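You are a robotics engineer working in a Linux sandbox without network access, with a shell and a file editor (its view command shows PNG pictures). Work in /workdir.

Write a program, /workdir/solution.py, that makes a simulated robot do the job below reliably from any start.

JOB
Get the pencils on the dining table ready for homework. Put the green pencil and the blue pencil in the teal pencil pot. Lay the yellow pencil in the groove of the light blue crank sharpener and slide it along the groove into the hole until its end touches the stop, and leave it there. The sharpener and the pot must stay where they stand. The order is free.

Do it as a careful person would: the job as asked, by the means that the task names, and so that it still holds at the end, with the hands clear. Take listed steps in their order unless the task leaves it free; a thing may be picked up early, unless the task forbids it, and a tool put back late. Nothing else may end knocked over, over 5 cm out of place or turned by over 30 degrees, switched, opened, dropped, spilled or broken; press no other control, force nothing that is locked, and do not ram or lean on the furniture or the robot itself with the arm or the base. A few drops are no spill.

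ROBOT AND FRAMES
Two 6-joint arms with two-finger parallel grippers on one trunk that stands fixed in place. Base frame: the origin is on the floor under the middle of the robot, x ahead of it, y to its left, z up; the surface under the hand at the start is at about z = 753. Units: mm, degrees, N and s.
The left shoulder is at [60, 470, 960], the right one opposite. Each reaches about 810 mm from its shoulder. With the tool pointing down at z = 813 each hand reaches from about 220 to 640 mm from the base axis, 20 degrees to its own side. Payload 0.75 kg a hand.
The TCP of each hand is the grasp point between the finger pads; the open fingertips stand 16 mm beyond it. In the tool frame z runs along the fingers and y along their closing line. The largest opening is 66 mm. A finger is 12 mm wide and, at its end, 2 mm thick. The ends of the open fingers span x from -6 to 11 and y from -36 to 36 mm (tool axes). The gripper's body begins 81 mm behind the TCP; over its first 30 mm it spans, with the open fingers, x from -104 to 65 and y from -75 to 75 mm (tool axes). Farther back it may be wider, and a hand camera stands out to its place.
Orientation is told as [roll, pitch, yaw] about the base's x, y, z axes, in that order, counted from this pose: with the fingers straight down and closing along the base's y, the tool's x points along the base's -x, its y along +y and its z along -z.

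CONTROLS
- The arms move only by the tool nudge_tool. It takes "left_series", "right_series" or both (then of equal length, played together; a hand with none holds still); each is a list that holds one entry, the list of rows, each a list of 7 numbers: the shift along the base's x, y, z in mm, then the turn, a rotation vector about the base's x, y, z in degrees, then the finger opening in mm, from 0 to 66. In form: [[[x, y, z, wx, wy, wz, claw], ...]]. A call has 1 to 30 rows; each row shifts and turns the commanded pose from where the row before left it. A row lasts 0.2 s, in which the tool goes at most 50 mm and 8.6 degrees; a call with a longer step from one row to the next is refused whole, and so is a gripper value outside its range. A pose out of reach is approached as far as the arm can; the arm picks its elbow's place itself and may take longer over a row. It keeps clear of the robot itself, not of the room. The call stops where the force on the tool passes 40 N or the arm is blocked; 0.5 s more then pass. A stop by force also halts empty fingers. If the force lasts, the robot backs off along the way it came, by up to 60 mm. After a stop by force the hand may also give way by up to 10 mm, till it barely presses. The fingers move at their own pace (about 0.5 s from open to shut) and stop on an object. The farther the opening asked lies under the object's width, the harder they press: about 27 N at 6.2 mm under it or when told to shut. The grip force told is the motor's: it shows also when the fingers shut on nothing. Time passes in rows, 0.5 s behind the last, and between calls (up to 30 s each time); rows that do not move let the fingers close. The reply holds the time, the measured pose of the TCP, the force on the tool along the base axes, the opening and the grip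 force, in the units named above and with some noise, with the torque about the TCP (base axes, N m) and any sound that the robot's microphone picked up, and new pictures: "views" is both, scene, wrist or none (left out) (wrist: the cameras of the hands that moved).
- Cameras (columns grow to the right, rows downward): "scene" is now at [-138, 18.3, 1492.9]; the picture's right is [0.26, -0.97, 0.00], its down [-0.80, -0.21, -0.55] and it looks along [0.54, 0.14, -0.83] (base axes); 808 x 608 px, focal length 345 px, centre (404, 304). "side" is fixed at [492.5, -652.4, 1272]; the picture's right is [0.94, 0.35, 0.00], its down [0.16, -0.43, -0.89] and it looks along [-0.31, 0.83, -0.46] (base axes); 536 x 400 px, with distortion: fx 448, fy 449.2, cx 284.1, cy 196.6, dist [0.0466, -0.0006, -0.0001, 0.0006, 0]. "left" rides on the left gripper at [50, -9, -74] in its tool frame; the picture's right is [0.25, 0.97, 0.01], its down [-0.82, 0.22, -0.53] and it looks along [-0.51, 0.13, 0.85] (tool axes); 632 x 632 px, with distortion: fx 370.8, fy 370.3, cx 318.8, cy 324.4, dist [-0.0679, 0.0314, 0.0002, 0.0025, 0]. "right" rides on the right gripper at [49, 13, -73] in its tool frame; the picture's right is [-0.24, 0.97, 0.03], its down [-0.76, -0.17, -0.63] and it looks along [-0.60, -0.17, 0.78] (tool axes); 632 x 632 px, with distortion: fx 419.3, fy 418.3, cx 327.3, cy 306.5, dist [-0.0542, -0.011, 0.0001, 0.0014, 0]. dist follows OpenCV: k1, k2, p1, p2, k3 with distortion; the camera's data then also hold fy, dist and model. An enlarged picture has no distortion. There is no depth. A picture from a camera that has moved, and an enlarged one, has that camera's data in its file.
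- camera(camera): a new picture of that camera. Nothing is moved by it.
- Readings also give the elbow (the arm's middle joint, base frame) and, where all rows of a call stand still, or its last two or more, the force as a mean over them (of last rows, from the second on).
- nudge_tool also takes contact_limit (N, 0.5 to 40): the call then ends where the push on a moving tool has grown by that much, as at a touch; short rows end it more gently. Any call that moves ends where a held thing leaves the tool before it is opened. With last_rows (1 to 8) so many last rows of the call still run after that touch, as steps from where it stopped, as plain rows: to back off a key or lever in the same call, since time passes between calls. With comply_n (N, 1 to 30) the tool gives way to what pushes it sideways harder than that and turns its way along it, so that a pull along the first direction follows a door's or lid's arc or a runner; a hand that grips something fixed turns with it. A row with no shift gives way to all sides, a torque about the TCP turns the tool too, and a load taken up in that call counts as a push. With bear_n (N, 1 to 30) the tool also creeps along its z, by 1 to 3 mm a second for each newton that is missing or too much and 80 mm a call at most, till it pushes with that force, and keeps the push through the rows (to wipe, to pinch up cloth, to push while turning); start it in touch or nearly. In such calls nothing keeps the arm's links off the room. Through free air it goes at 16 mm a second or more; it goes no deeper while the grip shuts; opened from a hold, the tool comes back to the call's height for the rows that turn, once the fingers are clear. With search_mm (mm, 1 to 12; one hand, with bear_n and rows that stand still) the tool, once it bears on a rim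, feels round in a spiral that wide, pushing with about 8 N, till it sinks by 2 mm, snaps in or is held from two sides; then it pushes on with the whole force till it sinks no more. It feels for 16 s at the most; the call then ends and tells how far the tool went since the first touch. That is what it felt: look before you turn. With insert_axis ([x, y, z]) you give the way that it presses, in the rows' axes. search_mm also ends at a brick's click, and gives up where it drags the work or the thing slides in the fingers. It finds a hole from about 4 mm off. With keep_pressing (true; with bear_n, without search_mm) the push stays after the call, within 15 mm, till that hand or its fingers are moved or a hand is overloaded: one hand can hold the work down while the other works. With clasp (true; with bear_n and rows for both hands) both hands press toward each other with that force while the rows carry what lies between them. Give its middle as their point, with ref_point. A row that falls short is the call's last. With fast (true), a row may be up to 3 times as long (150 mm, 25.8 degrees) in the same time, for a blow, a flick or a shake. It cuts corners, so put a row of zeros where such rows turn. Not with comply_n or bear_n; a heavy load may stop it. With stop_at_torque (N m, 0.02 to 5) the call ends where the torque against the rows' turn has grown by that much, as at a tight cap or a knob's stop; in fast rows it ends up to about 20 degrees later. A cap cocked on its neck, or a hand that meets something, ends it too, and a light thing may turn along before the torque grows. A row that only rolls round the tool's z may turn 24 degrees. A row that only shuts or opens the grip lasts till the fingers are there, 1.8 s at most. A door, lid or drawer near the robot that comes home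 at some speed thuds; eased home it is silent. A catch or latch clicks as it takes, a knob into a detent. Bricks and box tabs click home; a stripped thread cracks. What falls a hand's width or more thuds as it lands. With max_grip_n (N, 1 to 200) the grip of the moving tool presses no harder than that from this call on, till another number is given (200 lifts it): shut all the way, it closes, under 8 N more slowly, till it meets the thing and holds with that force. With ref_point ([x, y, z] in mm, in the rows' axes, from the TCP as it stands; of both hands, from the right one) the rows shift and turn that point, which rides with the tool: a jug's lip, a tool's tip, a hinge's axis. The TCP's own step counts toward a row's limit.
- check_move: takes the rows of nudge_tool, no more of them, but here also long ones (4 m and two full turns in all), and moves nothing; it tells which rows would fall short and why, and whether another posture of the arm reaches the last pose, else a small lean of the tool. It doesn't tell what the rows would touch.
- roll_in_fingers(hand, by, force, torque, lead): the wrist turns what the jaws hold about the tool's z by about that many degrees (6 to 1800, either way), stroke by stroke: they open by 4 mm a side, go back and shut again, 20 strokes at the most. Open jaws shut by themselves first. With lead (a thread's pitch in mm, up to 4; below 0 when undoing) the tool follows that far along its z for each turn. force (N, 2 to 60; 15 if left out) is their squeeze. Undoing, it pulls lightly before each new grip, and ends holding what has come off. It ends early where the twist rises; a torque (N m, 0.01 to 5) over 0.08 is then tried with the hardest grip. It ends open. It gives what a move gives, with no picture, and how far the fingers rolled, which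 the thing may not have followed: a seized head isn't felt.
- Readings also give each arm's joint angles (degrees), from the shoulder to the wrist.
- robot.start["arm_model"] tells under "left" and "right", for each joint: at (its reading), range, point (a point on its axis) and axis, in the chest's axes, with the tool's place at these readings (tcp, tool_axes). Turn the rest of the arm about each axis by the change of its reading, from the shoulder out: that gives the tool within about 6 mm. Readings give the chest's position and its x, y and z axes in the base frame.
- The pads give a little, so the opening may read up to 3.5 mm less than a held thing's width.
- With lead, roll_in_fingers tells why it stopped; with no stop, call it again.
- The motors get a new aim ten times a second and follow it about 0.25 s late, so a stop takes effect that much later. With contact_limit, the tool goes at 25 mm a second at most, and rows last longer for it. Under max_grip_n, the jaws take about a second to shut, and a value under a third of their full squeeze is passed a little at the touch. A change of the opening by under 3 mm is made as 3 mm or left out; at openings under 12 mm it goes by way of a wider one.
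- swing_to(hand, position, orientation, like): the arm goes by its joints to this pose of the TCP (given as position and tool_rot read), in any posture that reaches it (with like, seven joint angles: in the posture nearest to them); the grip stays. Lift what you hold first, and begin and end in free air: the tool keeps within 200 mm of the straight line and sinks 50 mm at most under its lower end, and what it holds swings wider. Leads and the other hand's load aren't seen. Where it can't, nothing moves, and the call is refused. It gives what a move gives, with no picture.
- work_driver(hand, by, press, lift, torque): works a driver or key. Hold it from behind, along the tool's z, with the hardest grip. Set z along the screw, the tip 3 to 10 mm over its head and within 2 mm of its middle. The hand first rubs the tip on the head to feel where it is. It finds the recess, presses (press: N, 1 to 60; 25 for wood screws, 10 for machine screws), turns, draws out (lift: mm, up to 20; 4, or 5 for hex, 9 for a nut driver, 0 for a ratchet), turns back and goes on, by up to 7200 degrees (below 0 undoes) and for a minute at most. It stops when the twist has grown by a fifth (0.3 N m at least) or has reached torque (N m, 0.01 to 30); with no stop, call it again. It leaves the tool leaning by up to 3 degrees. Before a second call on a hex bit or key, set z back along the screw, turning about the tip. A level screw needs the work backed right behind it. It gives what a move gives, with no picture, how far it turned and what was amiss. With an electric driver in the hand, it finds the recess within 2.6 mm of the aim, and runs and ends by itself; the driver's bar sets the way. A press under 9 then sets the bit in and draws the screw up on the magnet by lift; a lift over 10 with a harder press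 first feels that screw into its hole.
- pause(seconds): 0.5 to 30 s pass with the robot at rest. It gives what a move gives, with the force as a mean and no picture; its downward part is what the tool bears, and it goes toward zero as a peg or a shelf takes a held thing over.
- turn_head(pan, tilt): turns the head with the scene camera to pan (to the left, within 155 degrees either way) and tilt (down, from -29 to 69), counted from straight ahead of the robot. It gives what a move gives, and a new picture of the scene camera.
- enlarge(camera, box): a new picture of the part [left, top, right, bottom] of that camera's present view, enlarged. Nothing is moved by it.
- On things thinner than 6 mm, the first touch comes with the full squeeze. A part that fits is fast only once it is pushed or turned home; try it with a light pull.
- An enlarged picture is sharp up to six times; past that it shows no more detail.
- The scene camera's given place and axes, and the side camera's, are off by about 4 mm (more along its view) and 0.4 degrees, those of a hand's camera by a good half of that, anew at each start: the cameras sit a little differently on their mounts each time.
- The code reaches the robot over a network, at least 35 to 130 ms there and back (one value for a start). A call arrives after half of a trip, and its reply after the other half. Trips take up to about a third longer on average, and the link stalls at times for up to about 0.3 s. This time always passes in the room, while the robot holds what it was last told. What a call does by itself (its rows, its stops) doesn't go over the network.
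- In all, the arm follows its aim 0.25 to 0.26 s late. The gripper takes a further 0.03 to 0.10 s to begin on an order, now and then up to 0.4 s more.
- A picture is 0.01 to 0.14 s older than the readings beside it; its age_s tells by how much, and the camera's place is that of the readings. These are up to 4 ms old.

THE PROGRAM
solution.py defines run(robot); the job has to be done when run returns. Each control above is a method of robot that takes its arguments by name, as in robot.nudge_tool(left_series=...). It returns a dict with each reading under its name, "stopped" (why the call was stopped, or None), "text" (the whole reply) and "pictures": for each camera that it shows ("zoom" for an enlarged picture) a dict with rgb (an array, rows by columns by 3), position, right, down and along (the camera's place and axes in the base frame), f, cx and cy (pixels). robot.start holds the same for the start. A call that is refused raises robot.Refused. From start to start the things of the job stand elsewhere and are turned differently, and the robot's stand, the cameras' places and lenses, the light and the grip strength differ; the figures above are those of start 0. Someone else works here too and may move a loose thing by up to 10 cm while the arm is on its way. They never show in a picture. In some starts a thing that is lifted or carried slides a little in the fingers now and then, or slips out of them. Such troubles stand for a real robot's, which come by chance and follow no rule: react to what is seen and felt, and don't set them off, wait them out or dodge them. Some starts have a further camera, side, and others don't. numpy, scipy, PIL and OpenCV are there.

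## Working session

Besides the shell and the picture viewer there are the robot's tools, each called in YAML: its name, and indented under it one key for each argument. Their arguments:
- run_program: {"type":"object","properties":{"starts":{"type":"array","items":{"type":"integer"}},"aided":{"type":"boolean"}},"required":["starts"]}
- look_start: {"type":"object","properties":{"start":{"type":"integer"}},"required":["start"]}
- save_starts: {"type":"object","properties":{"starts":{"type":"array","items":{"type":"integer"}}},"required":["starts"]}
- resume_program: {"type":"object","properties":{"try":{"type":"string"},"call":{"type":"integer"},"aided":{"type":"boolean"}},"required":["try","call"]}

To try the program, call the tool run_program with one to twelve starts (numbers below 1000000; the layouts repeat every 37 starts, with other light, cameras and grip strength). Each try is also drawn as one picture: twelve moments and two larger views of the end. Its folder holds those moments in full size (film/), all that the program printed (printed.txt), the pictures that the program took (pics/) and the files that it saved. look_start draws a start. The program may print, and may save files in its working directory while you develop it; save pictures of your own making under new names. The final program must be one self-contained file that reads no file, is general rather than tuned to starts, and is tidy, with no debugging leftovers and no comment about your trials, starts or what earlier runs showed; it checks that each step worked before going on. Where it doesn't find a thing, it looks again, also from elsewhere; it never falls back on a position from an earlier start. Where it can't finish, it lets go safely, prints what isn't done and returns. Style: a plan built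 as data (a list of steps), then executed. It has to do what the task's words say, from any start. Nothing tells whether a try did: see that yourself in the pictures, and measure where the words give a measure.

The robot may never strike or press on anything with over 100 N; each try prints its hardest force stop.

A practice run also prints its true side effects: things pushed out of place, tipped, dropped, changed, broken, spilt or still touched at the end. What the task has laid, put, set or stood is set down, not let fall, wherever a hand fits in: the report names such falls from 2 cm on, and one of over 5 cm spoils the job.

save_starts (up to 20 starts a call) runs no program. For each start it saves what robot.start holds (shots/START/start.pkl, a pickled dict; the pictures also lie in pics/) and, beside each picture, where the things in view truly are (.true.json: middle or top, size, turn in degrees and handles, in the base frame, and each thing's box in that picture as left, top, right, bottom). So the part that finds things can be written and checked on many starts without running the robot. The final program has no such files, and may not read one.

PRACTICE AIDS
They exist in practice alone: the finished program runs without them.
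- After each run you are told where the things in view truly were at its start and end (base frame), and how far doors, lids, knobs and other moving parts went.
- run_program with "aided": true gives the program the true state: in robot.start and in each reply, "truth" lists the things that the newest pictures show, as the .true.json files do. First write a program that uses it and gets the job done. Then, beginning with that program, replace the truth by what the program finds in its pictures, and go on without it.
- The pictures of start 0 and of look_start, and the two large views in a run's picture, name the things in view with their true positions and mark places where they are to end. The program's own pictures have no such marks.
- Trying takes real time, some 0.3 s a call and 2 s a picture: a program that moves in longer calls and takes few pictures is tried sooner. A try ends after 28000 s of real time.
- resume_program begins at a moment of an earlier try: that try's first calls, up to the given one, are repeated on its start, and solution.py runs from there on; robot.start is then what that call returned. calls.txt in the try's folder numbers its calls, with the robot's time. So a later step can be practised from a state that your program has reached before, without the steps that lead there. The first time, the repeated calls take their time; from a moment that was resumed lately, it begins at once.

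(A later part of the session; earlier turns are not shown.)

```bash
cd /workdir && cmp solution.py my/solution_031.py && echo same; ls runs | tail -20; ls runs/031_start61 runs/031_start61/pics | head -100; cat runs/031_start61/printed.txt
```

```text
same
028_start33
028_start34
028_start35
028_start36
030_start32
030_start49
030_start57
030_start69
031_start106
031_start60
031_start61
031_start65
031_start66
031_start68
031_start73
031_start82
031_start83
031_start84
031_start85
031_start94
runs/031_start61:
calls.txt
film
film.png
pics
printed.txt
solution.py

runs/031_start61/pics:
000_left.json
000_left.png
000_right.json
000_right.png
000_scene.json
000_scene.png
000_side.json
000_side.png
003_scene.json
003_scene.png
004_zoom.json
004_zoom.png
005_zoom.json
005_zoom.png
006_zoom.json
006_zoom.png
007_zoom.json
007_zoom.png
008_zoom.json
008_zoom.png
009_zoom.json
009_zoom.png
012_left.json
012_left.png
013_zoom.json
013_zoom.png
015_left.json
015_left.png
018_left.json
018_left.png
021_left.json
021_left.png
027_left.json
027_left.png
029_left.json
029_left.png
030_zoom.json
030_zoom.png
033_left.json
033_left.png
034_zoom.json
034_zoom.png
036_left.json
036_left.png
037_zoom.json
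037_zoom.png
048_zoom.json
048_zoom.png
049_zoom.json
049_zoom.png
050_zoom.json
050_zoom.png
051_zoom.json
051_zoom.png
052_zoom.json
052_zoom.png
056_left.json
056_left.png
060_left.json
060_left.png
062_left.json
062_left.png
065_left.json
065_left.png
067_left.json
067_left.png
070_left.json
070_left.png
072_left.json
072_left.png
075_left.json
075_left.png
077_left.json
077_left.png
079_left.json
079_left.png
082_left.json
082_left.png
084_left.json
084_left.png
087_left.json
087_left.png
089_left.json
089_left.png
090_left.json
090_left.png
097_zoom.json
097_zoom.png
098_zoom.json
098_zoom.png
099_zoom.json
lay the yellow pencil in the groove
slide the yellow pencil to the stop
  the left camera does not show the yellow pencil
slide the yellow pencil to the stop
  the left camera does not show the yellow pencil
put the blue pencil in the pot
put the green pencil in the pot
slide the yellow pencil to the stop
  the left camera does not show the yellow pencil
slide the yellow pencil to the stop
  the left camera does not show the yellow pencil
slide the yellow pencil to the stop
  the left camera does not show the yellow pencil
slide the yellow pencil to the stop
  the left camera does not show the yellow pencil
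slide the yellow pencil to the stop
  the left camera does not show the yellow pencil
slide the yellow pencil to the stop
  the left camera does not show the yellow pencil
Not done: slide the yellow pencil to the stop
```

```bash
cd /workdir && cat src/g_worker.py
```

```text
# ---------------------------------------------------------------------------- actions

class Worker:
    """The looks, moves and checks that the steps of the plan are made of."""

    HEAD_VIEWS = [(0, 53), (20, 45), (-20, 62)]
    LOOKOUTS = [(350, 140, 0), (430, 60, 0), (480, 200, 0), (440, 120, 70), (330, 40, -40)]    # x, y outward, turn
    PARKED = np.array([250.0, 450.0, 1060.0])
    MIRROR = {"left": np.array([1, 1, 1]), "right": np.array([1, -1, 1])}
    PUSH_HEIGHT, PUSH_PITCH = 3.6, 6.0

    def __init__(self, robot):
        self.robot = robot
        self.arms = {side: Arm(robot, side) for side in SIDES}
        self.world = World(self.arms)
        self.planner = Planner(self.world)
        self.scene, self.parked = None, set()
        self.askew, self.stopped_at = set(), {}
        for side in SIDES:
            self.world.see(side, Picture(robot.start["pictures"][side]))

    # Moving.

    def held_by(self, side):
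        return next((name for name in PENCILS if self.world.rides_on(name) == side), None)

    def park(self, side):
        if side in self.parked:
            return
        arm, rest = self.arms[side], Pose(self.PARKED * self.MIRROR[side], FINGERS_DOWN)
        if self.world.corner is not None:
            arm.follow(self.planner.route(side, rest, arm.width, self.held_by(side)), 40)
        arm.swing_to(rest)
        self.parked.add(side)

    def travel(self, side, target, opening):
        self.park(SIDES[side == SIDES[0]])
        arm, name = self.arms[side], self.held_by(side)
        waypoints = self.planner.route(side, target, max(opening, arm.width), name)
        self.parked.discard(side)
        arm.opening = opening
        arm.follow(waypoints, 25 if name else 40)
        if name:
            self.world.loosen(name, World.SAG_IN_FINGERS)

    def move_by(self, side, shift):
        self.arms[side].follow(self.planner.line(side, self.world.pose(side), shift), 12)

    def move_to(self, side, target):
        self.arms[side].follow([self.world.joints_for(side, target)], 8)

    def inch_to(self, side, target):
        self.arms[side].inch(self.world.joints_for(side, target))

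    def lower_to(self, side, target, point, near=0.4):
        """The last millimetres down, until a point of the tool is there or held up; give the gap left."""
        def gap():
            return (self.world.pose(side).out(point) - target.out(point))[2]

        unmet = 0.0
        for share in (0.4, 0, 0, 0, 0):
            if gap() < near or unmet > 3:
                break
            wanted = share * gap()
            self.inch_to(side, target.shifted(UP * wanted))
            unmet += max(gap() - wanted - 4 * share, 0)
        return gap()

    # Looking.

    def zoom(self, points):
        pixels = self.scene.pixel(self.world.camera("scene", self.scene).into(points))
        box = np.clip([pixels.min(0), pixels.max(0)], 0, self.scene.size).ravel()
        return Picture(self.robot.enlarge(camera="scene", box=box.astype(int).tolist())["pictures"]["zoom"])

    def overview(self):
        return self.zoom(self.world.pose("table").out(np.stack(grid([200, 700], [-340, 380], [0, 100]), -1)))

    def close_up(self, name):
        middle = self.world.pose(name).out(SHAPES[name].MIDDLE)
        picture = self.zoom(middle + np.stack(grid([-130, 130], [-120, 120], [0]), -1))
        return picture, self.world.see("scene", picture)

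    def look(self, side, *names, needed=True):
        """Look with a hand's camera and check that the named things are where they were."""
        before = {name: self.world.pose(name).out(SHAPES[name].MIDDLE) for name in names}
        seats = self.world.seats
        for _ in range(2):
            matches = self.world.see(side, self.arms[side].picture())
            missing = [name for name in names if name not in matches]
            if not (missing and needed):
                break
        else:
            raise Trouble(f"the {side} camera does not show the {TITLES[missing[0]]}")
        for name in names:
            moved = norm(self.world.pose(name).out(SHAPES[name].MIDDLE) - before[name]) > 8
            if self.world.seats[name] is not seats[name] and (
                    moved or dot(self.world.seats[name].near.R[:, 0], seats[name].near.R[:, 0]) < 0.98):
                raise Trouble(f"the {TITLES[name]} is not where it was")
        return matches

    def look_round(self, side, enough):
        """Look down on the table from one place after another until enough is known."""
        for x, y, turn in self.LOOKOUTS:
            mirror = self.MIRROR[side]
            target = self.world.pose("table") @ Pose(mirror * [x, y, 250], rot(UP * turn * mirror[1]) @ FINGERS_DOWN)
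            if not enough():
                self.travel(side, target, WIDE_OPEN)
                picture = self.arms[side].picture()
                self.world.see(side, picture)
                for name in PENCILS:
                    self.world.find_in_pot(name, side, picture)
                    self.world.find_in_groove(name, side, picture)
                if not enough():
                    self.world.see(side, picture, search=PENCILS)

    def survey(self):
        """Clear the hands away and find out anew where everything is."""
        world = self.world
        for side in SIDES:
            self.park(side)
        for name, shape in SOLIDS.items():
            world.loosen(name, shape.FREE)
        for pan, tilt in self.HEAD_VIEWS:
            if self.scene is None:
                self.scene = Picture(self.robot.turn_head(pan=pan, tilt=tilt)["pictures"]["scene"])
            for name in PENCILS:
                world.forget(name)
            overview = self.overview()
            found = world.see("scene", overview, search=SOLIDS)
            world.find_table_corner(overview)
            if all(name in found for name in SOLIDS):
                break
            self.scene = None
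        else:
            raise Trouble("the pot and the sharpener are not both in view")
        picture, _ = self.close_up("pot")
        for name in PENCILS:
            world.find_in_pot(name, "scene", picture)
        picture, _ = self.close_up("sharpener")
        for name in PENCILS:
            world.find_in_groove(name, "scene", picture)
        world.see("scene", overview, search=PENCILS)
        for name in PENCILS:
            if world.rides_on(name) == "table":
                self.close_up(name)
        for side in SIDES:
            self.look_round(side, lambda: all(name in world.seats for name in PENCILS))
            self.park(side)

    # Handling pencils.

    def view(self, name, grasp):
        """Look at a pencil from above, with the hand turned as it will be for the grasp."""
        world, shape, side = self.world, PENCILS[name], grasp.side
        self.look_round(side, lambda: world.doubt(("mount", side)) < 1.3)
        facing = (world.pose(name) @ shape.ends[grasp.end] @ grasp.grip).R
        self.travel(side, Pose(world.pose(name).out(shape.MIDDLE), facing) @ Pose([15, 0, -185]), WIDE_OPEN)
        self.look(side, name)
        world.see("scene", self.overview(), search=SOLIDS)

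    def pick_up(self, name, grasp):
        """Come down astride the pencil, shut the fingers and lift it."""
        world, shape, side, arm = self.world, PENCILS[name], grasp.side, self.arms[grasp.side]

        def astride(gap):
            return (world.pose(name) @ shape.ends[grasp.end] @ grasp.grip).shifted(gap * grasp.way)

        self.travel(side, astride(45), grasp.opening)
        self.look(side, name)
        for gap in (24, 11):
            self.inch_to(side, astride(gap))
            self.look(side, name, needed=False)
        if self.planner.room(astride(0), grasp.opening, name) < -2:
            raise Trouble(f"the hand has no room at the {TITLES[name]}")
        if self.lower_to(side, astride(0), Fingers.END) > 4:
            raise Trouble(f"something holds the {side} hand up")
        arm.set_fingers(SHUT)
        if not arm.holds_pencil():
            raise Trouble(f"the fingers missed the {TITLES[name]}")
        world.take(name, side)
        self.askew.discard(name)
        self.look(side)
        self.move_by(side, 32 * grasp.way)
        world.loosen(name, World.SAG_IN_FINGERS)
        self.look(side, name)

    def put_down(self, name, goal):
        """Carry the held pencil over its place, lower it until it rests and let it go."""
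        world, shape, side = self.world, PENCILS[name], self.world.rides_on(name)
        end = "tail" if world.seats[name].near.R[0, 0] > 0 else "point"
        watched = [goal.on] if goal.on in SOLIDS else []

        def grip():
            held = world.seated(name) @ shape.ends[end]
            if goal.on == "table":       # the table itself turns back a pencil that hangs too steeply
                excess = max(np.degrees(np.arctan2(held.R[2, 0], held.R[0, 0])) - max(goal.pitches), 0)
                held = Pose(Fingers.END, rot(LEFT * excess)) @ Pose(-Fingers.END) @ held
            return held.inverse()

        def over(gap):
            return (world.pose(goal.on) @ place @ grip()).shifted(UP * gap)

        def aside():
            wanted = world.pose(goal.on) @ place @ shape.ends[end]
            return norm((wanted.out(shape.axis()) - world.pose(name).out(shape.axis()))[:, :2]).max()

        def look():
            shown = self.look(side, *watched, needed=False)
            if not self.arms[side].holds_pencil():
                raise Trouble(f"the {TITLES[name]} has slipped out of the fingers")
            if name not in {*shown, *self.close_up(name)[1]} and watched:
                raise Trouble(f"no camera shows how the {TITLES[name]} sits in the fingers")

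        world.see("scene", self.overview(), search=SOLIDS)
        for _ in range(3):
            planned, (_, place) = grip(), self.planner.best_place(side, name, grip(), goal, end)
            if place is None:
                raise Trouble(f"the {TITLES[name]} has no place in reach")
            self.travel(side, over(goal.descent), SHUT)
            look()
            if norm(rotvec(grip().R @ planned.R.T)) < 5:
                break
        for gap in goal.halts:
            self.inch_to(side, over(gap))
            look()
            if aside() < goal.play:
                break
        else:
            raise Trouble(f"the {TITLES[name]} does not come in line with its place")
        if gap > 20:
            self.arms[side].follow(self.planner.line(side, over(gap), UP * (15 - gap)), 10)
        if self.lower_to(side, over(0), world.seated(name).out(shape.MIDDLE), goal.play / 2) > 4.5 + goal.play:
            raise Trouble(f"something holds the {TITLES[name]} up")
        self.arms[side].set_fingers(LET_GO)
        world.hand_over(name, goal.on, 3 * Pencil.FREE)
        self.move_by(side, -40 * world.pose(side).R[:, 2])

    def effort(self, name, place):
        """How awkward it is just now to get a pencil to a place."""
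        if self.is_in(name, place):
            return 0.0
        grasp = self.planner.best_grasp(name, self.planner.goal(name, place))
        return grasp.cost if grasp else 100.0

    def bring(self, name, place):
        """Take a pencil to the pot or the sharpener, or to a handier spot if it lies badly for that."""
        goal, grasp = self.planner.next_move(name, place)
        lying = self.world.pose(name)
        try:
            self.view(name, grasp)
            grasp = self.planner.best_grasp(name, goal, [grasp.side]) or grasp
            self.pick_up(name, grasp)
        except Trouble:
            self.planner.failed_grasps.append((grasp.side, lying @ PENCILS[name].ends[grasp.end] @ grasp.grip))
            raise
        self.put_down(name, goal)

    def slide_to_stop(self, name, _):
        """Push the pencil's tail with shut fingers, in short steps, until it goes no farther."""
        world, shape = self.world, PENCILS[name]
        tip = np.array([Fingers.FRONT, 0, Fingers.TIP])
        home = SHARPENER.STOP * world.scale("sharpener") - shape.length * world.scale(name)

        def pushing(x, rise=0.0):
            at = Pose([x, 0, world.groove_floor() + self.PUSH_HEIGHT + rise], tool_axes(self.PUSH_PITCH))
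            return world.pose("sharpener") @ at @ Pose(-tip)

        def tail():
            return world.seated(name).p[0]

        def misses_hole():
            point = world.seated(name).out(AHEAD * shape.length)
            return point[0] < SHARPENER.FACE + 2 and abs(point[1]) > 2.7

        def tip_at():
            at = world.pose("sharpener").into(world.pose(side).out(tip))
            return at - UP * (world.groove_floor() + self.PUSH_HEIGHT)

        def look(*others):
            world.loosen(name, [8, 1, 0, 0, 0, 1])
            self.look(side, name, *others)

        side = min(SIDES, key=lambda side: self.planner.strain(side, pushing(home)))
        self.travel(side, pushing(min(tail() + 12, SHARPENER.MOUTH - 5), 45), SHUT)
        look("sharpener")
        first = min(tail(), SHARPENER.MOUTH)
        self.move_to(side, pushing(first - 24, 18))
        for back, rise in ((16, 7), (9, 1.5)):
            self.inch_to(side, pushing(first - back, rise))
            self.look(side, name)
        stood, resists = [], False
        while not resists and not misses_hole() and len(stood) < 40 and tip_at()[0] < home + 5:
            at = tip_at()
            step = np.clip((home - at[0]) / 2, 1.0, 6.0)
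            if at[0] < SHARPENER.MOUTH - 1 < at[0] + step and np.abs(at[1:]).max() > 1.6:
                step = 0
            stood.append(world.pose("sharpener").p)
            self.inch_to(side, pushing(at[0] + step))
            world.loosen("sharpener", [0.7, 0.2, 0, 0, 0, 0.1])
            look(*["sharpener"] * int(at[0] + step > SHARPENER.MOUTH - 10))
            given_way = -world.pose("sharpener").into(np.median(stood[-5:], 0))[0]
            resists = given_way > (0.5 if tail() > home - 2 else 1.5)
        self.move_by(side, world.pose("sharpener").R @ [-22, 0, 14])
        look("sharpener")
        if misses_hole() or (resists and tail() < SHARPENER.MOUTH - 6):
            self.askew.add(name)
            raise Trouble(f"the {TITLES[name]} is not in line with the hole")
        if not resists or tail() < home - 3:
            raise Trouble(f"the {TITLES[name]} has not reached the stop")
        self.stopped_at[name] = tail()

    def let_go(self):
        """Back the hands off whatever they are at, and lay down what they hold."""
        world = self.world
        for side, arm in self.arms.items():
            name, lift = self.held_by(side), 35
            if name and not arm.holds_pencil():
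                world.forget(name)
                name = None
            if side in self.parked or world.corner is None:
                continue
            if name:
                over_pot = world.pose("pot").into(world.pose(name).out(PENCILS[name].axis(10)))
                if norm(over_pot[:, :2]).min() < POT.RIM:
                    lift = max(lift, POT.HEIGHT + 20 - over_pot[:, 2].min())
            elif arm.opening == SHUT and arm.width > 2.5:
                arm.set_fingers(min(arm.width + 10, WIDE_OPEN))
            self.move_by(side, UP * lift)
            if name:
                arm.swing_to(arm.reading)
                self.put_down(name, self.planner.table_goal(name, self.planner.pot_goal(name)))

    # Checks, by the last survey.

    def is_found(self, name):
        return name in self.world.seats

    def is_in(self, name, place):
        return self.world.rides_on(name) == place and name not in self.askew

    def is_at_stop(self, name, place):
        return self.is_in(name, place) and self.world.seated(name).p[0] > self.stopped_at.get(name, np.inf) - 3
```

```bash
cd /workdir && sed -n 50,125p runs/031_start61/calls.txt | cut -c1-200; cat rv.py; cat t32.py; python3 rv.py -420 031_start61 79 82 84 87 89 90
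```

```text
50 78.0 s nudge_tool
51 79.9 s nudge_tool
52 80.7 s nudge_tool
53 82.8 s nudge_tool
54 83.5 s nudge_tool
55 85.4 s nudge_tool
56 86.2 s nudge_tool
57 88.0 s nudge_tool
58 88.8 s nudge_tool
59 90.4 s nudge_tool
60 91.2 s nudge_tool
61 93.0 s nudge_tool
62 93.8 s nudge_tool
63 95.4 s nudge_tool
64 96.2 s nudge_tool
65 97.8 s nudge_tool
66 98.6 s nudge_tool
67 100.0 s nudge_tool
68 100.8 s nudge_tool
69 102.2 s nudge_tool
70 103.0 s nudge_tool
71 104.4 s nudge_tool
72 105.2 s nudge_tool
73 107.2 s nudge_tool
74 108.2 s nudge_tool
75 109.3 s nudge_tool
76 111.6 s nudge_tool
77 118.1 s nudge_tool
78 119.1 s nudge_tool
79 120.0 s swing_to
80 120.0 s enlarge
81 120.2 s enlarge
82 120.5 s enlarge
83 121.4 s enlarge
84 121.8 s enlarge
85 129.4 s nudge_tool
86 130.5 s nudge_tool
87 131.3 s nudge_tool
88 133.8 s nudge_tool
89 135.8 s nudge_tool
90 136.5 s nudge_tool
91 137.7 s nudge_tool
92 139.8 s nudge_tool
93 146.4 s nudge_tool
94 147.3 s nudge_tool
95 148.2 s swing_to
96 148.3 s enlarge
97 148.6 s enlarge
98 148.8 s enlarge
99 149.5 s enlarge
100 149.8 s enlarge
101 155.1 s nudge_tool
102 155.9 s nudge_tool
103 157.8 s enlarge
104 160.3 s nudge_tool
105 161.0 s nudge_tool
106 163.7 s nudge_tool
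107 164.4 s nudge_tool
108 166.6 s nudge_tool
109 167.3 s nudge_tool
110 169.2 s nudge_tool
111 170.5 s nudge_tool
112 172.2 s nudge_tool
113 173.0 s nudge_tool
114 175.0 s nudge_tool
115 175.8 s nudge_tool
116 176.1 s enlarge
117 183.2 s nudge_tool
118 184.8 s nudge_tool
119 185.5 s nudge_tool
120 186.1 s enlarge
121 187.9 s nudge_tool
122 188.7 s nudge_tool
123 189.2 s enlarge
124 192.7 s nudge_tool
125 194.2 s nudge_tool
# review: python3 rv.py RUN call [call...]   (-r: redo the match with the present code)
from off import *
def restore(W,A,s):
    W.x,W.P,W.votes=s['x'].copy(),s['P'].copy(),dict(s['votes'])
    W.seats={n:Seat(o,Pose(p,R),pv) for n,(o,p,R,pv) in s['seats'].items()};W.looked_from={k:Pose(*v) for k,v in s['lf'].items()}
    W.corner=None if s['corner'] is None else Pose(*s['corner'])
    for k,(p,R,q,w) in s['arms'].items(): A[k].reading,A[k].q,A[k].width=Pose(p,R),q,w
def event(d,call,which=0,key='before'):
    log,ev=load(d);A=fake_arms(log);W=World(A);e=[e for e in ev if e['call']==call][which];restore(W,A,e[key])
    return W,e,pic(d,log,call,'zoom' if e['source']=='scene' else e['source']),log
if __name__=='__main__':
    a=sys.argv[1:];size=500;ims=[]
    if a[0].startswith('-'): size=int(a.pop(0)[1:])
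    for c in a:
        if '_' in c: d='runs/'+c;continue
        W,e,p,log=event(d,int(c),-1);m=W.see(e['source'],p,e['search'],**e['kw'])
        print(c,e['source'],e['found'],list(m),errors(W,truth_at(log,int(c))))
        im=overlay(W,e['source'],p,m);cv2.putText(im,c,(5,25),0,1,(255,255,255),2);ims.append(im)
    mont(ims,min(len(ims),max(1600//size,2)),size,size)
# streak debug: RUN:CALL:name
from rv import *
ims=[]
for a in sys.argv[1:]:
    run,c,name=a.split(':');W,e,p,log=event('runs/'+run,int(c),-1);cam=W.camera(e['source'],p);shape=PENCILS[name]
    rec=[]
    def tr(frame,ev,arg):
        if frame.f_code is Streak.__init__.__code__:
            def loc(f,ev,arg):
                if ev=='return': rec.append((f.f_lineno,dict(f.f_locals)))
                return loc
            return loc
    sys.settrace(tr);m=W.see(e['source'],p,e['search']);sys.settrace(None)
    im=np.ascontiguousarray(p.rgb[...,::-1].clip(0,255).astype(np.uint8));pm=paint_mask(p,shape,W.silhouettes(p,cam))
    g=cv2.cvtColor(((shape.paint(p.rgb)+.4)*180).clip(0,255).astype(np.uint8),cv2.COLOR_GRAY2BGR);cs,_=cv2.findContours(pm,1,1);cv2.drawContours(g,cs,-1,(0,0,255),1)
    print(a,list(m))
    for ln,L in rec:
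        if L['shape'] is not shape: continue
        print('  line',open('core.py').read().split('\n')[ln-2].strip()[:70],'area',L['blob'].sum(),'half %.1f'%L['half'],'clean',L['clean'].sum() if 'clean' in L else None,getattr(L['self'],'open',''),getattr(L['self'],'wood',''))
        if 'edge' in L:
            for q in L['at'](L['s'],L['edge'])[0][::3]: cv2.circle(im,tuple(int(v) for v in q),1,(255,0,0),-1)
            for l in L['lines']:
                q=L['at'](L['s'],np.polyval(l,L['s']))[0]
                for v,c in zip(q,L['clean']): im[int(np.clip(v[1],0,im.shape[0]-1)),int(np.clip(v[0],0,im.shape[1]-1))]=(0,160,0) if c else (0,0,255)
    ims+=[im,g]
mont(ims,min(4,len(ims)),*(2*[630 if len(ims)<=2 else 480]))Traceback (most recent call last):
  File "/workdir/rv.py", line 16, in <module>
    W,e,p,log=event(d,int(c),-1);m=W.see(e['source'],p,e['search'],**e['kw'])
              ~~~~~^^^^^^^^^^^^^
  File "/workdir/rv.py", line 9, in event
    log,ev=load(d);A=fake_arms(log);W=World(A);e=[e for e in ev if e['call']==call][which];restore(W,A,e[key])
           ~~~~^^^
  File "/workdir/off.py", line 7, in load
    log, events = pickle.load(open(d + '/log.pkl', 'rb'))
                              ~~~~^^^^^^^^^^^^^^^^^^^^^^
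FileNotFoundError: [Errno 2] No such file or directory: 'runs/031_start61/log.pkl'
```

View /workdir/my/m.png

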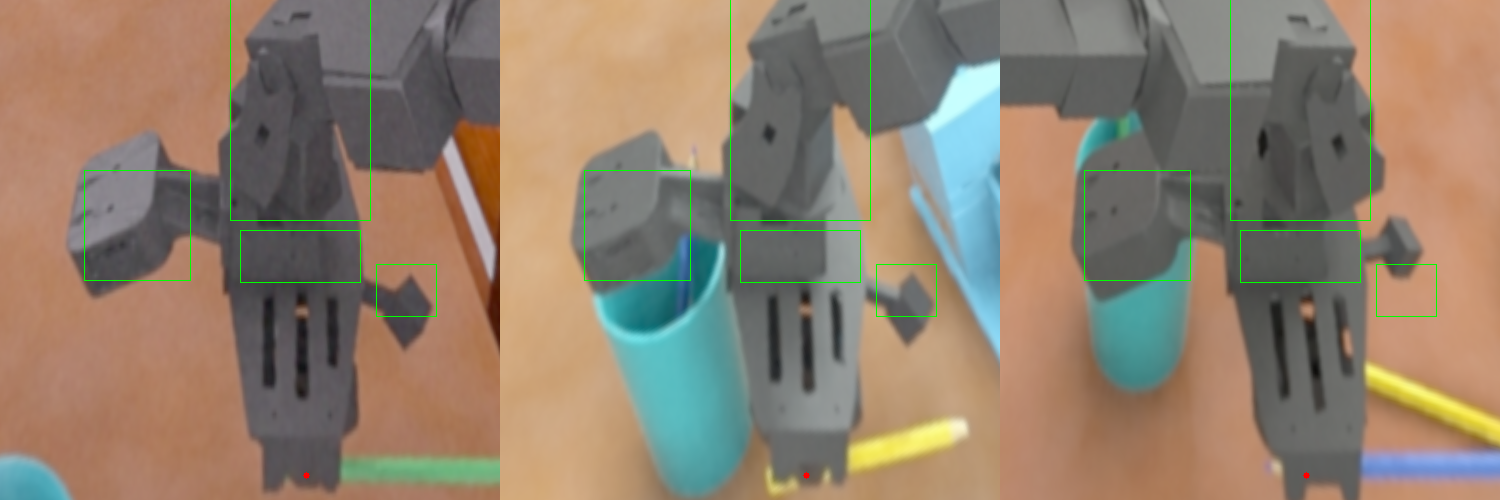

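```bash
cd /workdir && ls runs/031_start61/pics/*.png | sed 's/.*\///' | tr '\n' ' '; python3 - <<'E'
import cv2,numpy as np
d='runs/031_start61/pics/'
ims=[cv2.resize(cv2.imread(d+'%03d_left.png'%i),(500,500)) for i in (56,75,84,87,89,90)]
cv2.imwrite('my/m.png',np.vstack([np.hstack(ims[:3]),np.hstack(ims[3:])]))
E
```

```text
000_left.png 000_right.png 000_scene.png 000_side.png 003_scene.png 004_zoom.png 005_zoom.png 006_zoom.png 007_zoom.png 008_zoom.png 009_zoom.png 012_left.png 013_zoom.png 015_left.png 018_left.png 021_left.png 027_left.png 029_left.png 030_zoom.png 033_left.png 034_zoom.png 036_left.png 037_zoom.png 048_zoom.png 049_zoom.png 050_zoom.png 051_zoom.png 052_zoom.png 056_left.png 060_left.png 062_left.png 065_left.png 067_left.png 070_left.png 072_left.png 075_left.png 077_left.png 079_left.png 082_left.png 084_left.png 087_left.png 089_left.png 090_left.png 097_zoom.png 098_zoom.png 099_zoom.png 100_zoom.png 101_zoom.png 105_left.png 108_left.png 110_left.png 116_zoom.png 117_zoom.png 118_zoom.png 119_zoom.png 120_zoom.png 123_right.png 124_zoom.png 126_right.png 129_right.png 131_right.png 135_right.png 138_right.png 139_zoom.png 143_right.png 144_zoom.png 146_right.png 147_zoom.png 158_zoom.png 159_zoom.png 160_zoom.png 161_zoom.png 165_right.png 166_zoom.png 168_right.png 170_right.png 173_right.png 177_right.png 179_right.png 180_zoom.png 184_right.png 185_zoom.png 187_right.png 188_zoom.png 197_zoom.png 198_zoom.png 199_zoom.png 203_left.png 206_left.png 207_left.png 213_zoom.png 214_zoom.png 215_zoom.png 218_left.png 222_left.png 223_left.png 228_zoom.png 229_zoom.png 230_zoom.png 234_left.png 237_left.png 238_left.png 244_zoom.png 245_zoom.png 246_zoom.png 249_left.png 252_left.png 253_left.png 259_zoom.png 260_zoom.png 261_zoom.png 264_left.png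 267_left.png 268_left.png 274_zoom.png 275_zoom.png 276_zoom.png 279_left.png 282_left.png 283_left.png 289_zoom.png 290_zoom.png 291_zoom.png 
```

View /workdir/my/m.png

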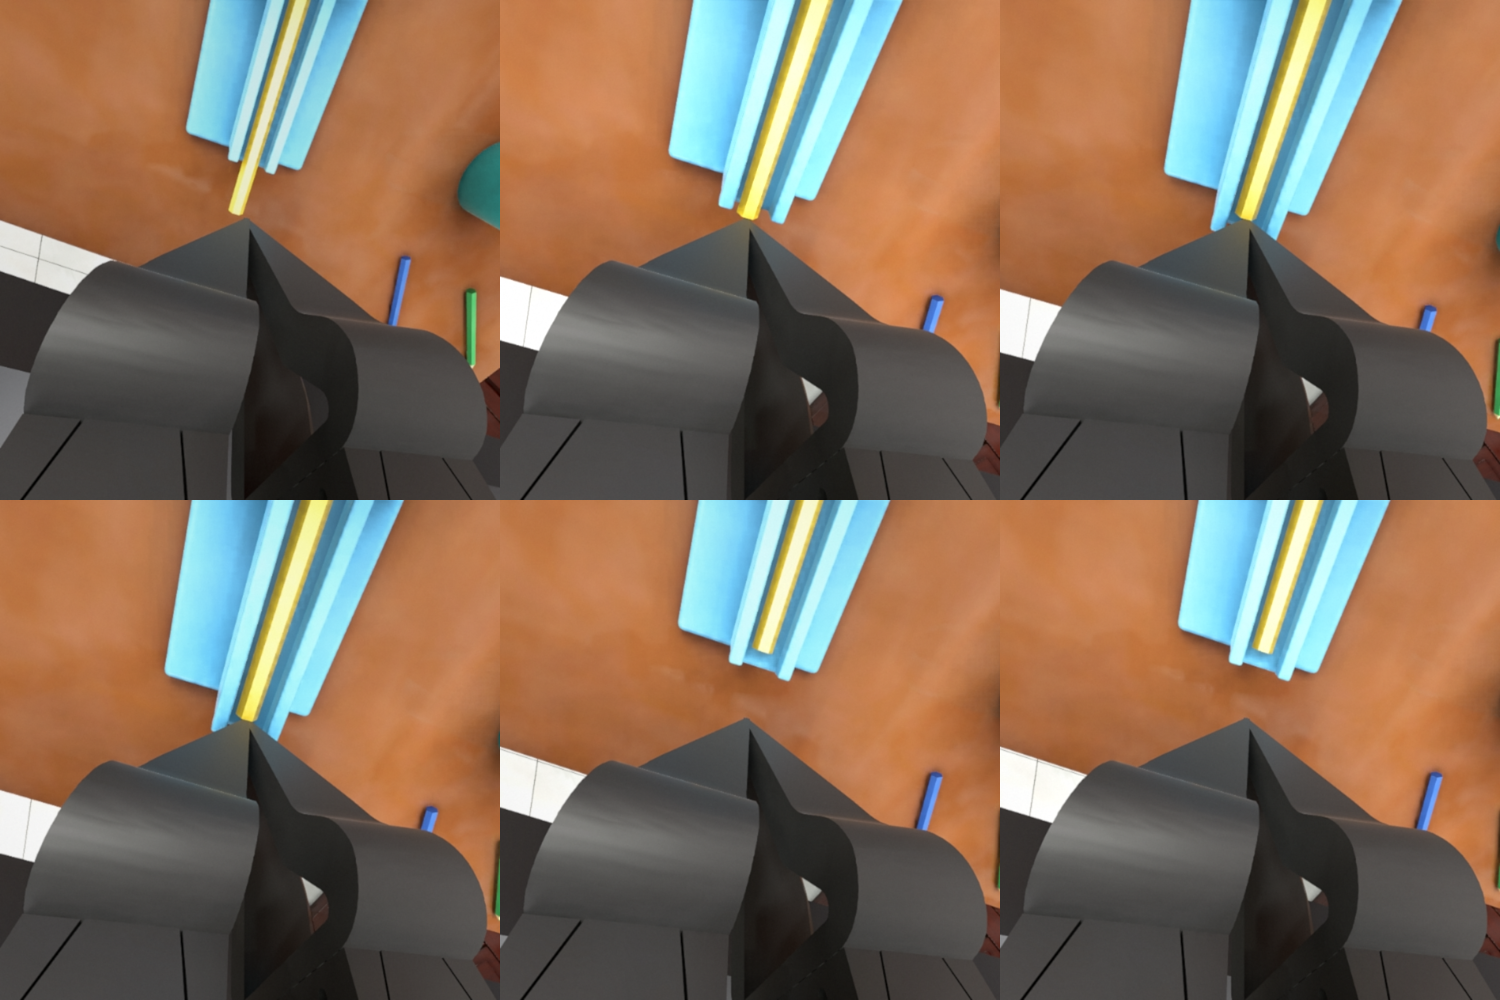

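```bash
cd /workdir && cat src/d_vision.py
```

```text
# ---------------------------------------------------------------------------- pictures

def widened(mask, size=15):
    return cv2.dilate(mask, np.ones((size, size))) > 0


def opened(mask, size):
    """The parts of a mask that are at least so thick."""
    return cv2.morphologyEx(mask.astype(np.uint8), cv2.MORPH_OPEN, np.ones((size, size)))


class Picture:
    """A picture with its lens.  Points and rays are in the camera's own frame."""

    def __init__(self, data):
        axes = np.transpose([data["right"], data["down"], data["along"]])
        self.given = Pose(data["position"], rot(rotvec(axes)))
        self.focal = np.array([data["f"], data.get("fy", data["f"])])
        self.centre = np.array([data["cx"], data["cy"]]) - 0.5
        self.dist = np.array(data.get("dist", np.zeros(5)), float)
        self.rgb = cv2.GaussianBlur(np.asarray(data["rgb"], np.float32), (0, 0), 0.8)
        self.size = np.array(self.rgb.shape[1::-1])
        self.robot = opened(is_robot(self.rgb), 11)

    def pixel(self, points):
        x, y = np.moveaxis(points[..., :2] / np.maximum(points[..., 2:], 1e-3), -1, 0)
        k1, k2, p1, p2, k3 = self.dist
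        r = x * x + y * y
        near = r < 2.5
        r = np.minimum(r, 2.5)
        gain = 1 + r * (k1 + r * (k2 + r * k3))
        return self.centre + self.focal * np.stack([x * gain + near * (2 * p1 * x * y + p2 * (r + 2 * x * x)),
                                                    y * gain + near * (2 * p2 * x * y + p1 * (r + 2 * y * y))], -1)

    def ray(self, pixels):
        flat = (np.asarray(pixels, float) - self.centre) / self.focal
        flat = cv2.undistortPoints(flat.reshape(-1, 1, 2), np.eye(3), self.dist).reshape(flat.shape)
        return np.concatenate([flat, np.ones_like(flat[..., :1])], -1)

    def sample(self, pixels, image=None):
        pixels = np.clip(pixels, -1e4, 1e4).astype(np.float32)
        return cv2.remap(self.rgb if image is None else image, pixels[..., 0], pixels[..., 1], cv2.INTER_LINEAR)

    def shows(self, pixels, margin=4):
        return ((pixels > margin) & (pixels < self.size - 1 - margin)).all(-1)

    def silhouette(self, shape, seen, shrink=1, pad=0):
        mask = np.zeros(self.size[::-1] // shrink + 2 * pad, np.uint8)
        for hull in shape.hulls:
            points = seen.out(hull)
            if points[:, 2].min() > 5:
                corners = np.clip((self.pixel(points) + 0.5) / shrink - 0.5 + pad, -1e4, 1e4)
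                cv2.fillConvexPoly(mask, cv2.convexHull(corners.round().astype(np.int32)), 1)
        return mask


def best_overlaps(picture, shape, poses, taken, span=60):
    """The poses, best first, each turned so that its silhouette covers most blue-green."""
    shrink, pad = 4, span // 4
    small = cv2.resize(picture.rgb, tuple(picture.size // shrink), interpolation=cv2.INTER_AREA)
    evidence = (np.clip(coolness(small) * 8 - 0.5, -1, 1) * ~is_robot(small)).astype(np.float32)
    if taken is not None:
        evidence[picture.silhouette(*taken, shrink) > 0] = 0
    shifts = (pad - np.stack(np.meshgrid(*[np.arange(2 * pad + 1)] * 2), -1)).reshape(-1, 2) * shrink
    found = []
    for seen in poses:
        mask = picture.silhouette(shape, seen, shrink, pad).astype(np.float32)
        cover = cv2.matchTemplate(mask, evidence, cv2.TM_CCORR).ravel()
        cover -= 0.03 * mask.sum() * (norm(shifts) / span) ** 2
        if cover.max() > 20:
            middle = np.clip(picture.pixel(seen.out(shape.MIDDLE)), 0, picture.size)
            a, b = unit(picture.ray([middle, middle + shifts[cover.argmax()]]))
            found.append((cover.max(), Pose(R=rot(np.degrees(np.cross(a, b)))) @ seen))
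    return [seen for _, seen in sorted(found, key=lambda pair: -pair[0])]


class EdgeMatch:
    """A shape's edges as found in a picture, and the pose that they give it in the camera."""

    def __init__(self, picture, shape, seen, spans, stiffness):
        self.picture, self.shape, self.seen, self.good = picture, shape, seen, False
        for span in spans:
            open_to_view = self._search(span)
            if len(self.points) < 25:
                return
            fit = least_squares(lambda z: np.r_[self._misses(self.seen.nudged(z)), z * span * stiffness],
                                np.zeros(6), loss="soft_l1" if span > 10 else "cauchy", f_scale=span / 5,
                                max_nfev=12)
            self.seen = self.seen.nudged(fit.x)
        per_mm = picture.focal[0] / norm(self.seen.out(self.points))
        close = np.abs(self._misses(self.seen)) < 0.8 + 0.2 * per_mm
        self.good = close.sum() >= max(25, 0.5 * open_to_view)
        self.points, self.pixels, self.normals = self.points[close], self.pixels[close], self.normals[close]
        self.noise = (0.25 + shape.TOLERANCE * per_mm[close]) * np.sqrt(close.sum() / 12)

    def _search(self, span):
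        """Look across each visible edge for the picture's edge; give how many were open to view."""
        picture, seen = self.picture, self.seen
        outline = self.shape.outline(seen.inverse().p)
        keep = picture.shows(picture.pixel(seen.out(outline.points)), 8) & ~(outline.inner & (span > 4))
        points, along, outward, inner = (column[keep] for column in outline)
        self.points = points
        if not keep.any():
            return 0
        pixels = picture.pixel(seen.out(points))
        tangent = unit(picture.pixel(seen.out(points + along)) - pixels)
        normal = tangent[:, ::-1] * [1, -1]
        normal *= np.sign(dot(picture.pixel(seen.out(points + outward)) - pixels, normal))[:, None]
        steps = np.arange(-span - 3, span + 3.1, 0.5)
        line = pixels[:, None] + normal[:, None] * steps[:, None]
        colours = sum(picture.sample(line + tangent[:, None] * aside) for aside in (-2, 0, 2)) / 3
        inside, outside, steps = colours[:, :-12], colours[:, 12:], steps[7:-7]
        robot = picture.sample(line, picture.robot) > 0
        robot = robot[:, :-12] | robot[:, 12:]
        strength = self.shape.edge_strength(inside, outside, colours[:, 7:-5] - colours[:, 5:-7], inner, robot)
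        before, here, after = strength[:, :-2], strength[:, 1:-1], strength[:, 2:]
        peak = (here >= before) & (here > after) & (here > 1.5) & (np.minimum(before, after) > 0)
        score = peak * np.sqrt(np.abs(here)) * np.exp(-(steps / span) ** 2)
        found = np.flatnonzero(peak.any(1))
        at = found, score.argmax(1)[found]
        offset = steps[at[1]] + 0.25 * (before[at] - after[at]) / (before[at] - 2 * here[at] + after[at])
        self.points, self.normals = points[found], normal[found]
        self.pixels = pixels[found] + self.normals * offset[:, None]
        middle = len(steps) // 2
        return (peak.any(1) | (~robot[:, middle] & (inner | (coolness(outside[:, middle]) < 0)))).sum()

    def _misses(self, seen, scale=1.0):
        return dot(self.picture.pixel(seen.out(self.points * scale)) - self.pixels, self.normals)

    def misfit(self, seen, scale):
        return self._misses(seen, scale) / self.noise

    def standing(self, camera):
        """The shape's pose on the plane z = 0, given the camera's pose over that plane."""
        pose, middle = camera @ self.seen, self.shape.MIDDLE
        turn = rot(UP * yaw_of(pose.R[:, 0]))
        return Pose(on_level(camera, self.seen.out(middle), middle[2]) - turn @ middle, turn)


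def best_match(picture, shape, guesses):
    """The good match that finds most of a solid's edges; a guess is a pose and its error in pixels."""
    matches = [EdgeMatch(picture, shape, seen, [span for span in (20, 13, 7, 4, 3) if span <= error],
                         np.repeat([0.03, 0.3], 3)) for seen, error in guesses]
    return max((match for match in matches if match.good), key=lambda match: len(match.points), default=None)


def on_level(camera, rays, height):
    rays = rays @ camera.R.T
    return camera.p + rays * ((height - camera.p[2]) / np.minimum(rays[..., 2], -1e-3))[..., None]


def straight_line(x, y, tolerance):
    """Slope and offset of the line that most points lie near, and which points do."""
    picks = np.unique(np.linspace(0, len(x) - 1, 14).astype(int))
    i, j = np.array(list(itertools.combinations(picks, 2))).T
    slopes = (y[j] - y[i]) / (x[j] - x[i])
    misses = np.abs(y - y[i, None] - slopes[:, None] * (x - x[i, None]))
    near = misses[np.minimum(misses, tolerance).sum(1).argmin()] < tolerance
    return np.polyfit(x[near], y[near], 1), near


class Streak:
    """A straight streak of a pencil's paint in a picture.

    sides holds the rays to both its edges at two stations, ends the rays to both its ends.
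    For each end, open tells whether it is in plain view and wood how much it looks like a point.
    The masks mark what may hide a side or an end.
    """

    def __init__(self, picture, shape, blob, side_mask, end_mask):
        self.picture, self.shape, self.good = picture, shape, False
        rays = picture.ray(np.argwhere(blob)[:, ::-1])
        middle, pixel = rays.mean(0), 1 / picture.focal[0]
        along, across = np.linalg.svd(rays - middle, full_matrices=False)[2][:2]
        extent = (rays - middle) @ along / pixel
        half = np.abs((rays - middle) @ across).max() / pixel + 1
        if np.ptp(extent) < 3 * half:
            return

        def ray(s, t):
            return middle + pixel * (np.multiply.outer(s, along) + np.multiply.outer(t, across))

        def at(s, t):
            return picture.pixel(ray(*np.broadcast_arrays(np.atleast_2d(s), t)))

        def in_view(pixels, mask):
            return (picture.shows(pixels, 1) & (picture.sample(pixels, mask.astype(np.uint8)) == 0))[0]

        s, t = np.arange(extent.min() - 4, extent.max() + 4, 0.5), np.arange(-half - 5, half + 5, 0.2)
        strip = at(s[:, None], t)
        colours = picture.sample(strip)
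        paint, blob = shape.paint(colours), blob.astype(np.float32)
        within = picture.sample(strip, cv2.erode(blob, np.ones((3, 3)))) > 0.4
        around = picture.sample(strip, cv2.dilate(blob, np.ones((5, 5)))) > 0.5
        painted = around & (paint > (np.percentile(paint[within], 15) + max(np.median(paint[~around]), -0.1)) / 2)
        richest = (paint * around).max(1)
        used = painted.any(1) & (richest > 0.55 * np.median(richest))
        if used.sum() < 30:
            return
        s, painted, tolerance = s[used], painted[used], 0.6 + 0.03 * half
        lines, clean = [], np.ones(len(s), bool)
        contrast = norm(np.gradient(cv2.blur(colours, (5, 9)), axis=1))[used]
        facet = 0.35 * (t[1] - t[0]) * painted.sum(1, keepdims=True)
        for edge, out in ((t[painted.argmax(1)], -1), (t[::-1][painted[:, ::-1].argmax(1)], 1)):
            past = (t - edge[:, None]) * out           # a glossy outer facet may not look painted
            edge = t[(contrast * np.select([past < -1.5, past < 2, past < facet], [0, 1, 0.45])).argmax(1)]
            free = in_view(at(s, edge + 3 * out), side_mask)
            if free.sum() < 20:
                return
            line, _ = straight_line(s[free], edge[free], tolerance)
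            lines.append(line)
            clean &= free & (np.abs(edge - np.polyval(line, s)) < tolerance)
        centre, width = (lines[0] + lines[1]) / 2, lines[1] - lines[0]
        if clean.sum() / 2 < max(10, 1.5 * np.polyval(width, s.mean())):
            return
        stations = np.percentile(s[clean], [8, 92])
        self.sides = unit(np.array([ray(stations, np.polyval(line, stations)) for line in lines]))
        ends = s[[0, -1]] + [-0.5, 0.5]
        self.ends, self.open, self.wood = unit(ray(ends, np.polyval(centre, ends))), [], []
        for end, way in zip(ends, (-1, 1)):
            wide = abs(np.polyval(width, end))
            short, past = end + way * np.outer([-1, 1], 1.5 + wide * np.array([0.15, 0.3, 0.45]))
            aside = np.polyval(centre, past) + np.array([[-wide - 2], [0], [wide + 2]])
            left, beyond, right = picture.sample(at(past, aside))[..., 1].mean(1)
            before, after = (shape.paint(picture.sample(at(s, np.polyval(centre, s)))) for s in (short, past))
            is_abrupt = before.min() - after.mean() > 0.45 * np.median(richest)
            self.open.append(is_abrupt and in_view(at(past, aside[1]), end_mask).all())
            self.wood.append(beyond / (max(left, right) + 1) - 1.1)
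        self.open, self.wood, self.good = np.array(self.open), np.array(self.wood), True

    def lying(self, camera):
        """Both ends, and the thickness, if it lies on the plane z = 0 under the camera."""
        far = norm(on_level(camera, self.sides.mean(0), Pencil.LIES_AT) - camera.p)
        return on_level(camera, self.ends, Pencil.LIES_AT), np.mean(far * norm(self.sides[0] - self.sides[1]))

    def pointing(self):
        """Above zero if the point is at the second end, below if at the first."""
        return np.diff(np.clip(self.wood, -0.1, 1.0) * self.open)[0]

    def standing(self, camera):
        order = [0, 1] if self.pointing() > 0 else [1, 0]
        (tail, head), weights = self.lying(camera)[0][order], self.open[order] + 1e-3
        direction = unit(head - tail)
        return pose_along(np.average([tail, head - self.shape.painted * direction], 0, weights), direction)

    def misfit(self, seen, scale, girth=None):
        """A six-sided pencil looks thicker from some sides; girth is that excess, where it is known."""
        direction, pixel = seen.R[:, 0], 1 / self.picture.focal[0]
        aside = dot(unit(np.cross(self.sides, direction)), seen.p)
        rays = np.vstack([unit(self.sides.mean(0)), self.ends])
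        slant = rays @ direction
        steep = np.maximum(1 - slant ** 2, 1e-3)
        far = (rays @ seen.p - slant * (direction @ seen.p)) / steep
        place, blur = far * slant - direction @ seen.p, np.abs(far) * pixel
        excess = np.abs(aside[0] - aside[1]) - 2 * Pencil.RADIUS - (girth or 0)
        spread = (0.6 if girth is None else 0.1) * (1 + 1.6 * blur[:2].mean())
        misfit = [*aside.mean(0) / (0.15 + 0.35 * blur[:2]), excess.mean() / spread,
                  0.4 * (excess[0] - excess[1]) / spread]
        overhang = 0.9 * Pencil.RADIUS * slant / np.sqrt(steep)
        for i in np.flatnonzero(self.open) + 2:
            is_tail = place[i] < place[5 - i]
            expected = -abs(overhang[i]) if is_tail else self.shape.painted * scale + overhang[i]
            if is_tail or self.wood[i - 2] > 0.4:
                misfit.append((place[i] - expected) * np.sqrt(steep[i]) / ((0.3 if is_tail else 0.8) + 0.7 * blur[i]))
        return np.array(misfit)


def paint_mask(picture, shape, solids):
    """Where a pencil's paint shows; over the solids it has to stand out from their own colour."""
    paint = shape.paint(picture.rgb)
    cool, wood = coolness(picture.rgb) > 0.1, coolness(picture.rgb) < -0.25
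    least = np.full(paint.shape, max(0.2, np.median(np.r_[paint[wood], -1]) + 0.3), np.float32)
    for solid in solids:
        if (cool & (solid > 0)).sum() > 50:
            near = widened(solid)
            least[near] = np.maximum(least[near], np.median(paint[cool & (solid > 0)]) + 0.16)
    return opened(paint > least, 3)


def find_streaks(picture, shape, solids, *masks):
    """Streaks from the largest blobs of paint, each joined with the pieces that lie in line with it."""
    _, labels, stats, _ = cv2.connectedComponentsWithStats(paint_mask(picture, shape, solids))
    areas = stats[1:, cv2.CC_STAT_AREA]
    blobs, streaks = [labels == i + 1 for i in np.argsort(-areas)[:6] if areas[i] > 50], []
    for index, blob in enumerate(blobs):
        pixels = np.argwhere(blob)
        axes = np.linalg.eigh(np.cov(pixels.T))[1]
        half, reach = np.abs((pixels - pixels.mean(0)) @ axes).max(0)
        for piece in blobs[index + 1:]:
            aside, along = np.abs((np.argwhere(piece) - pixels.mean(0)) @ axes).T
            if len(along) > 3 * half ** 2 and aside.max() < 1.3 * half + 1 and along.min() < reach + 4 * half:
                blob = blob | piece
        streaks.append(Streak(picture, shape, blob, *masks))
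    return [streak for streak in streaks if streak.good]
```

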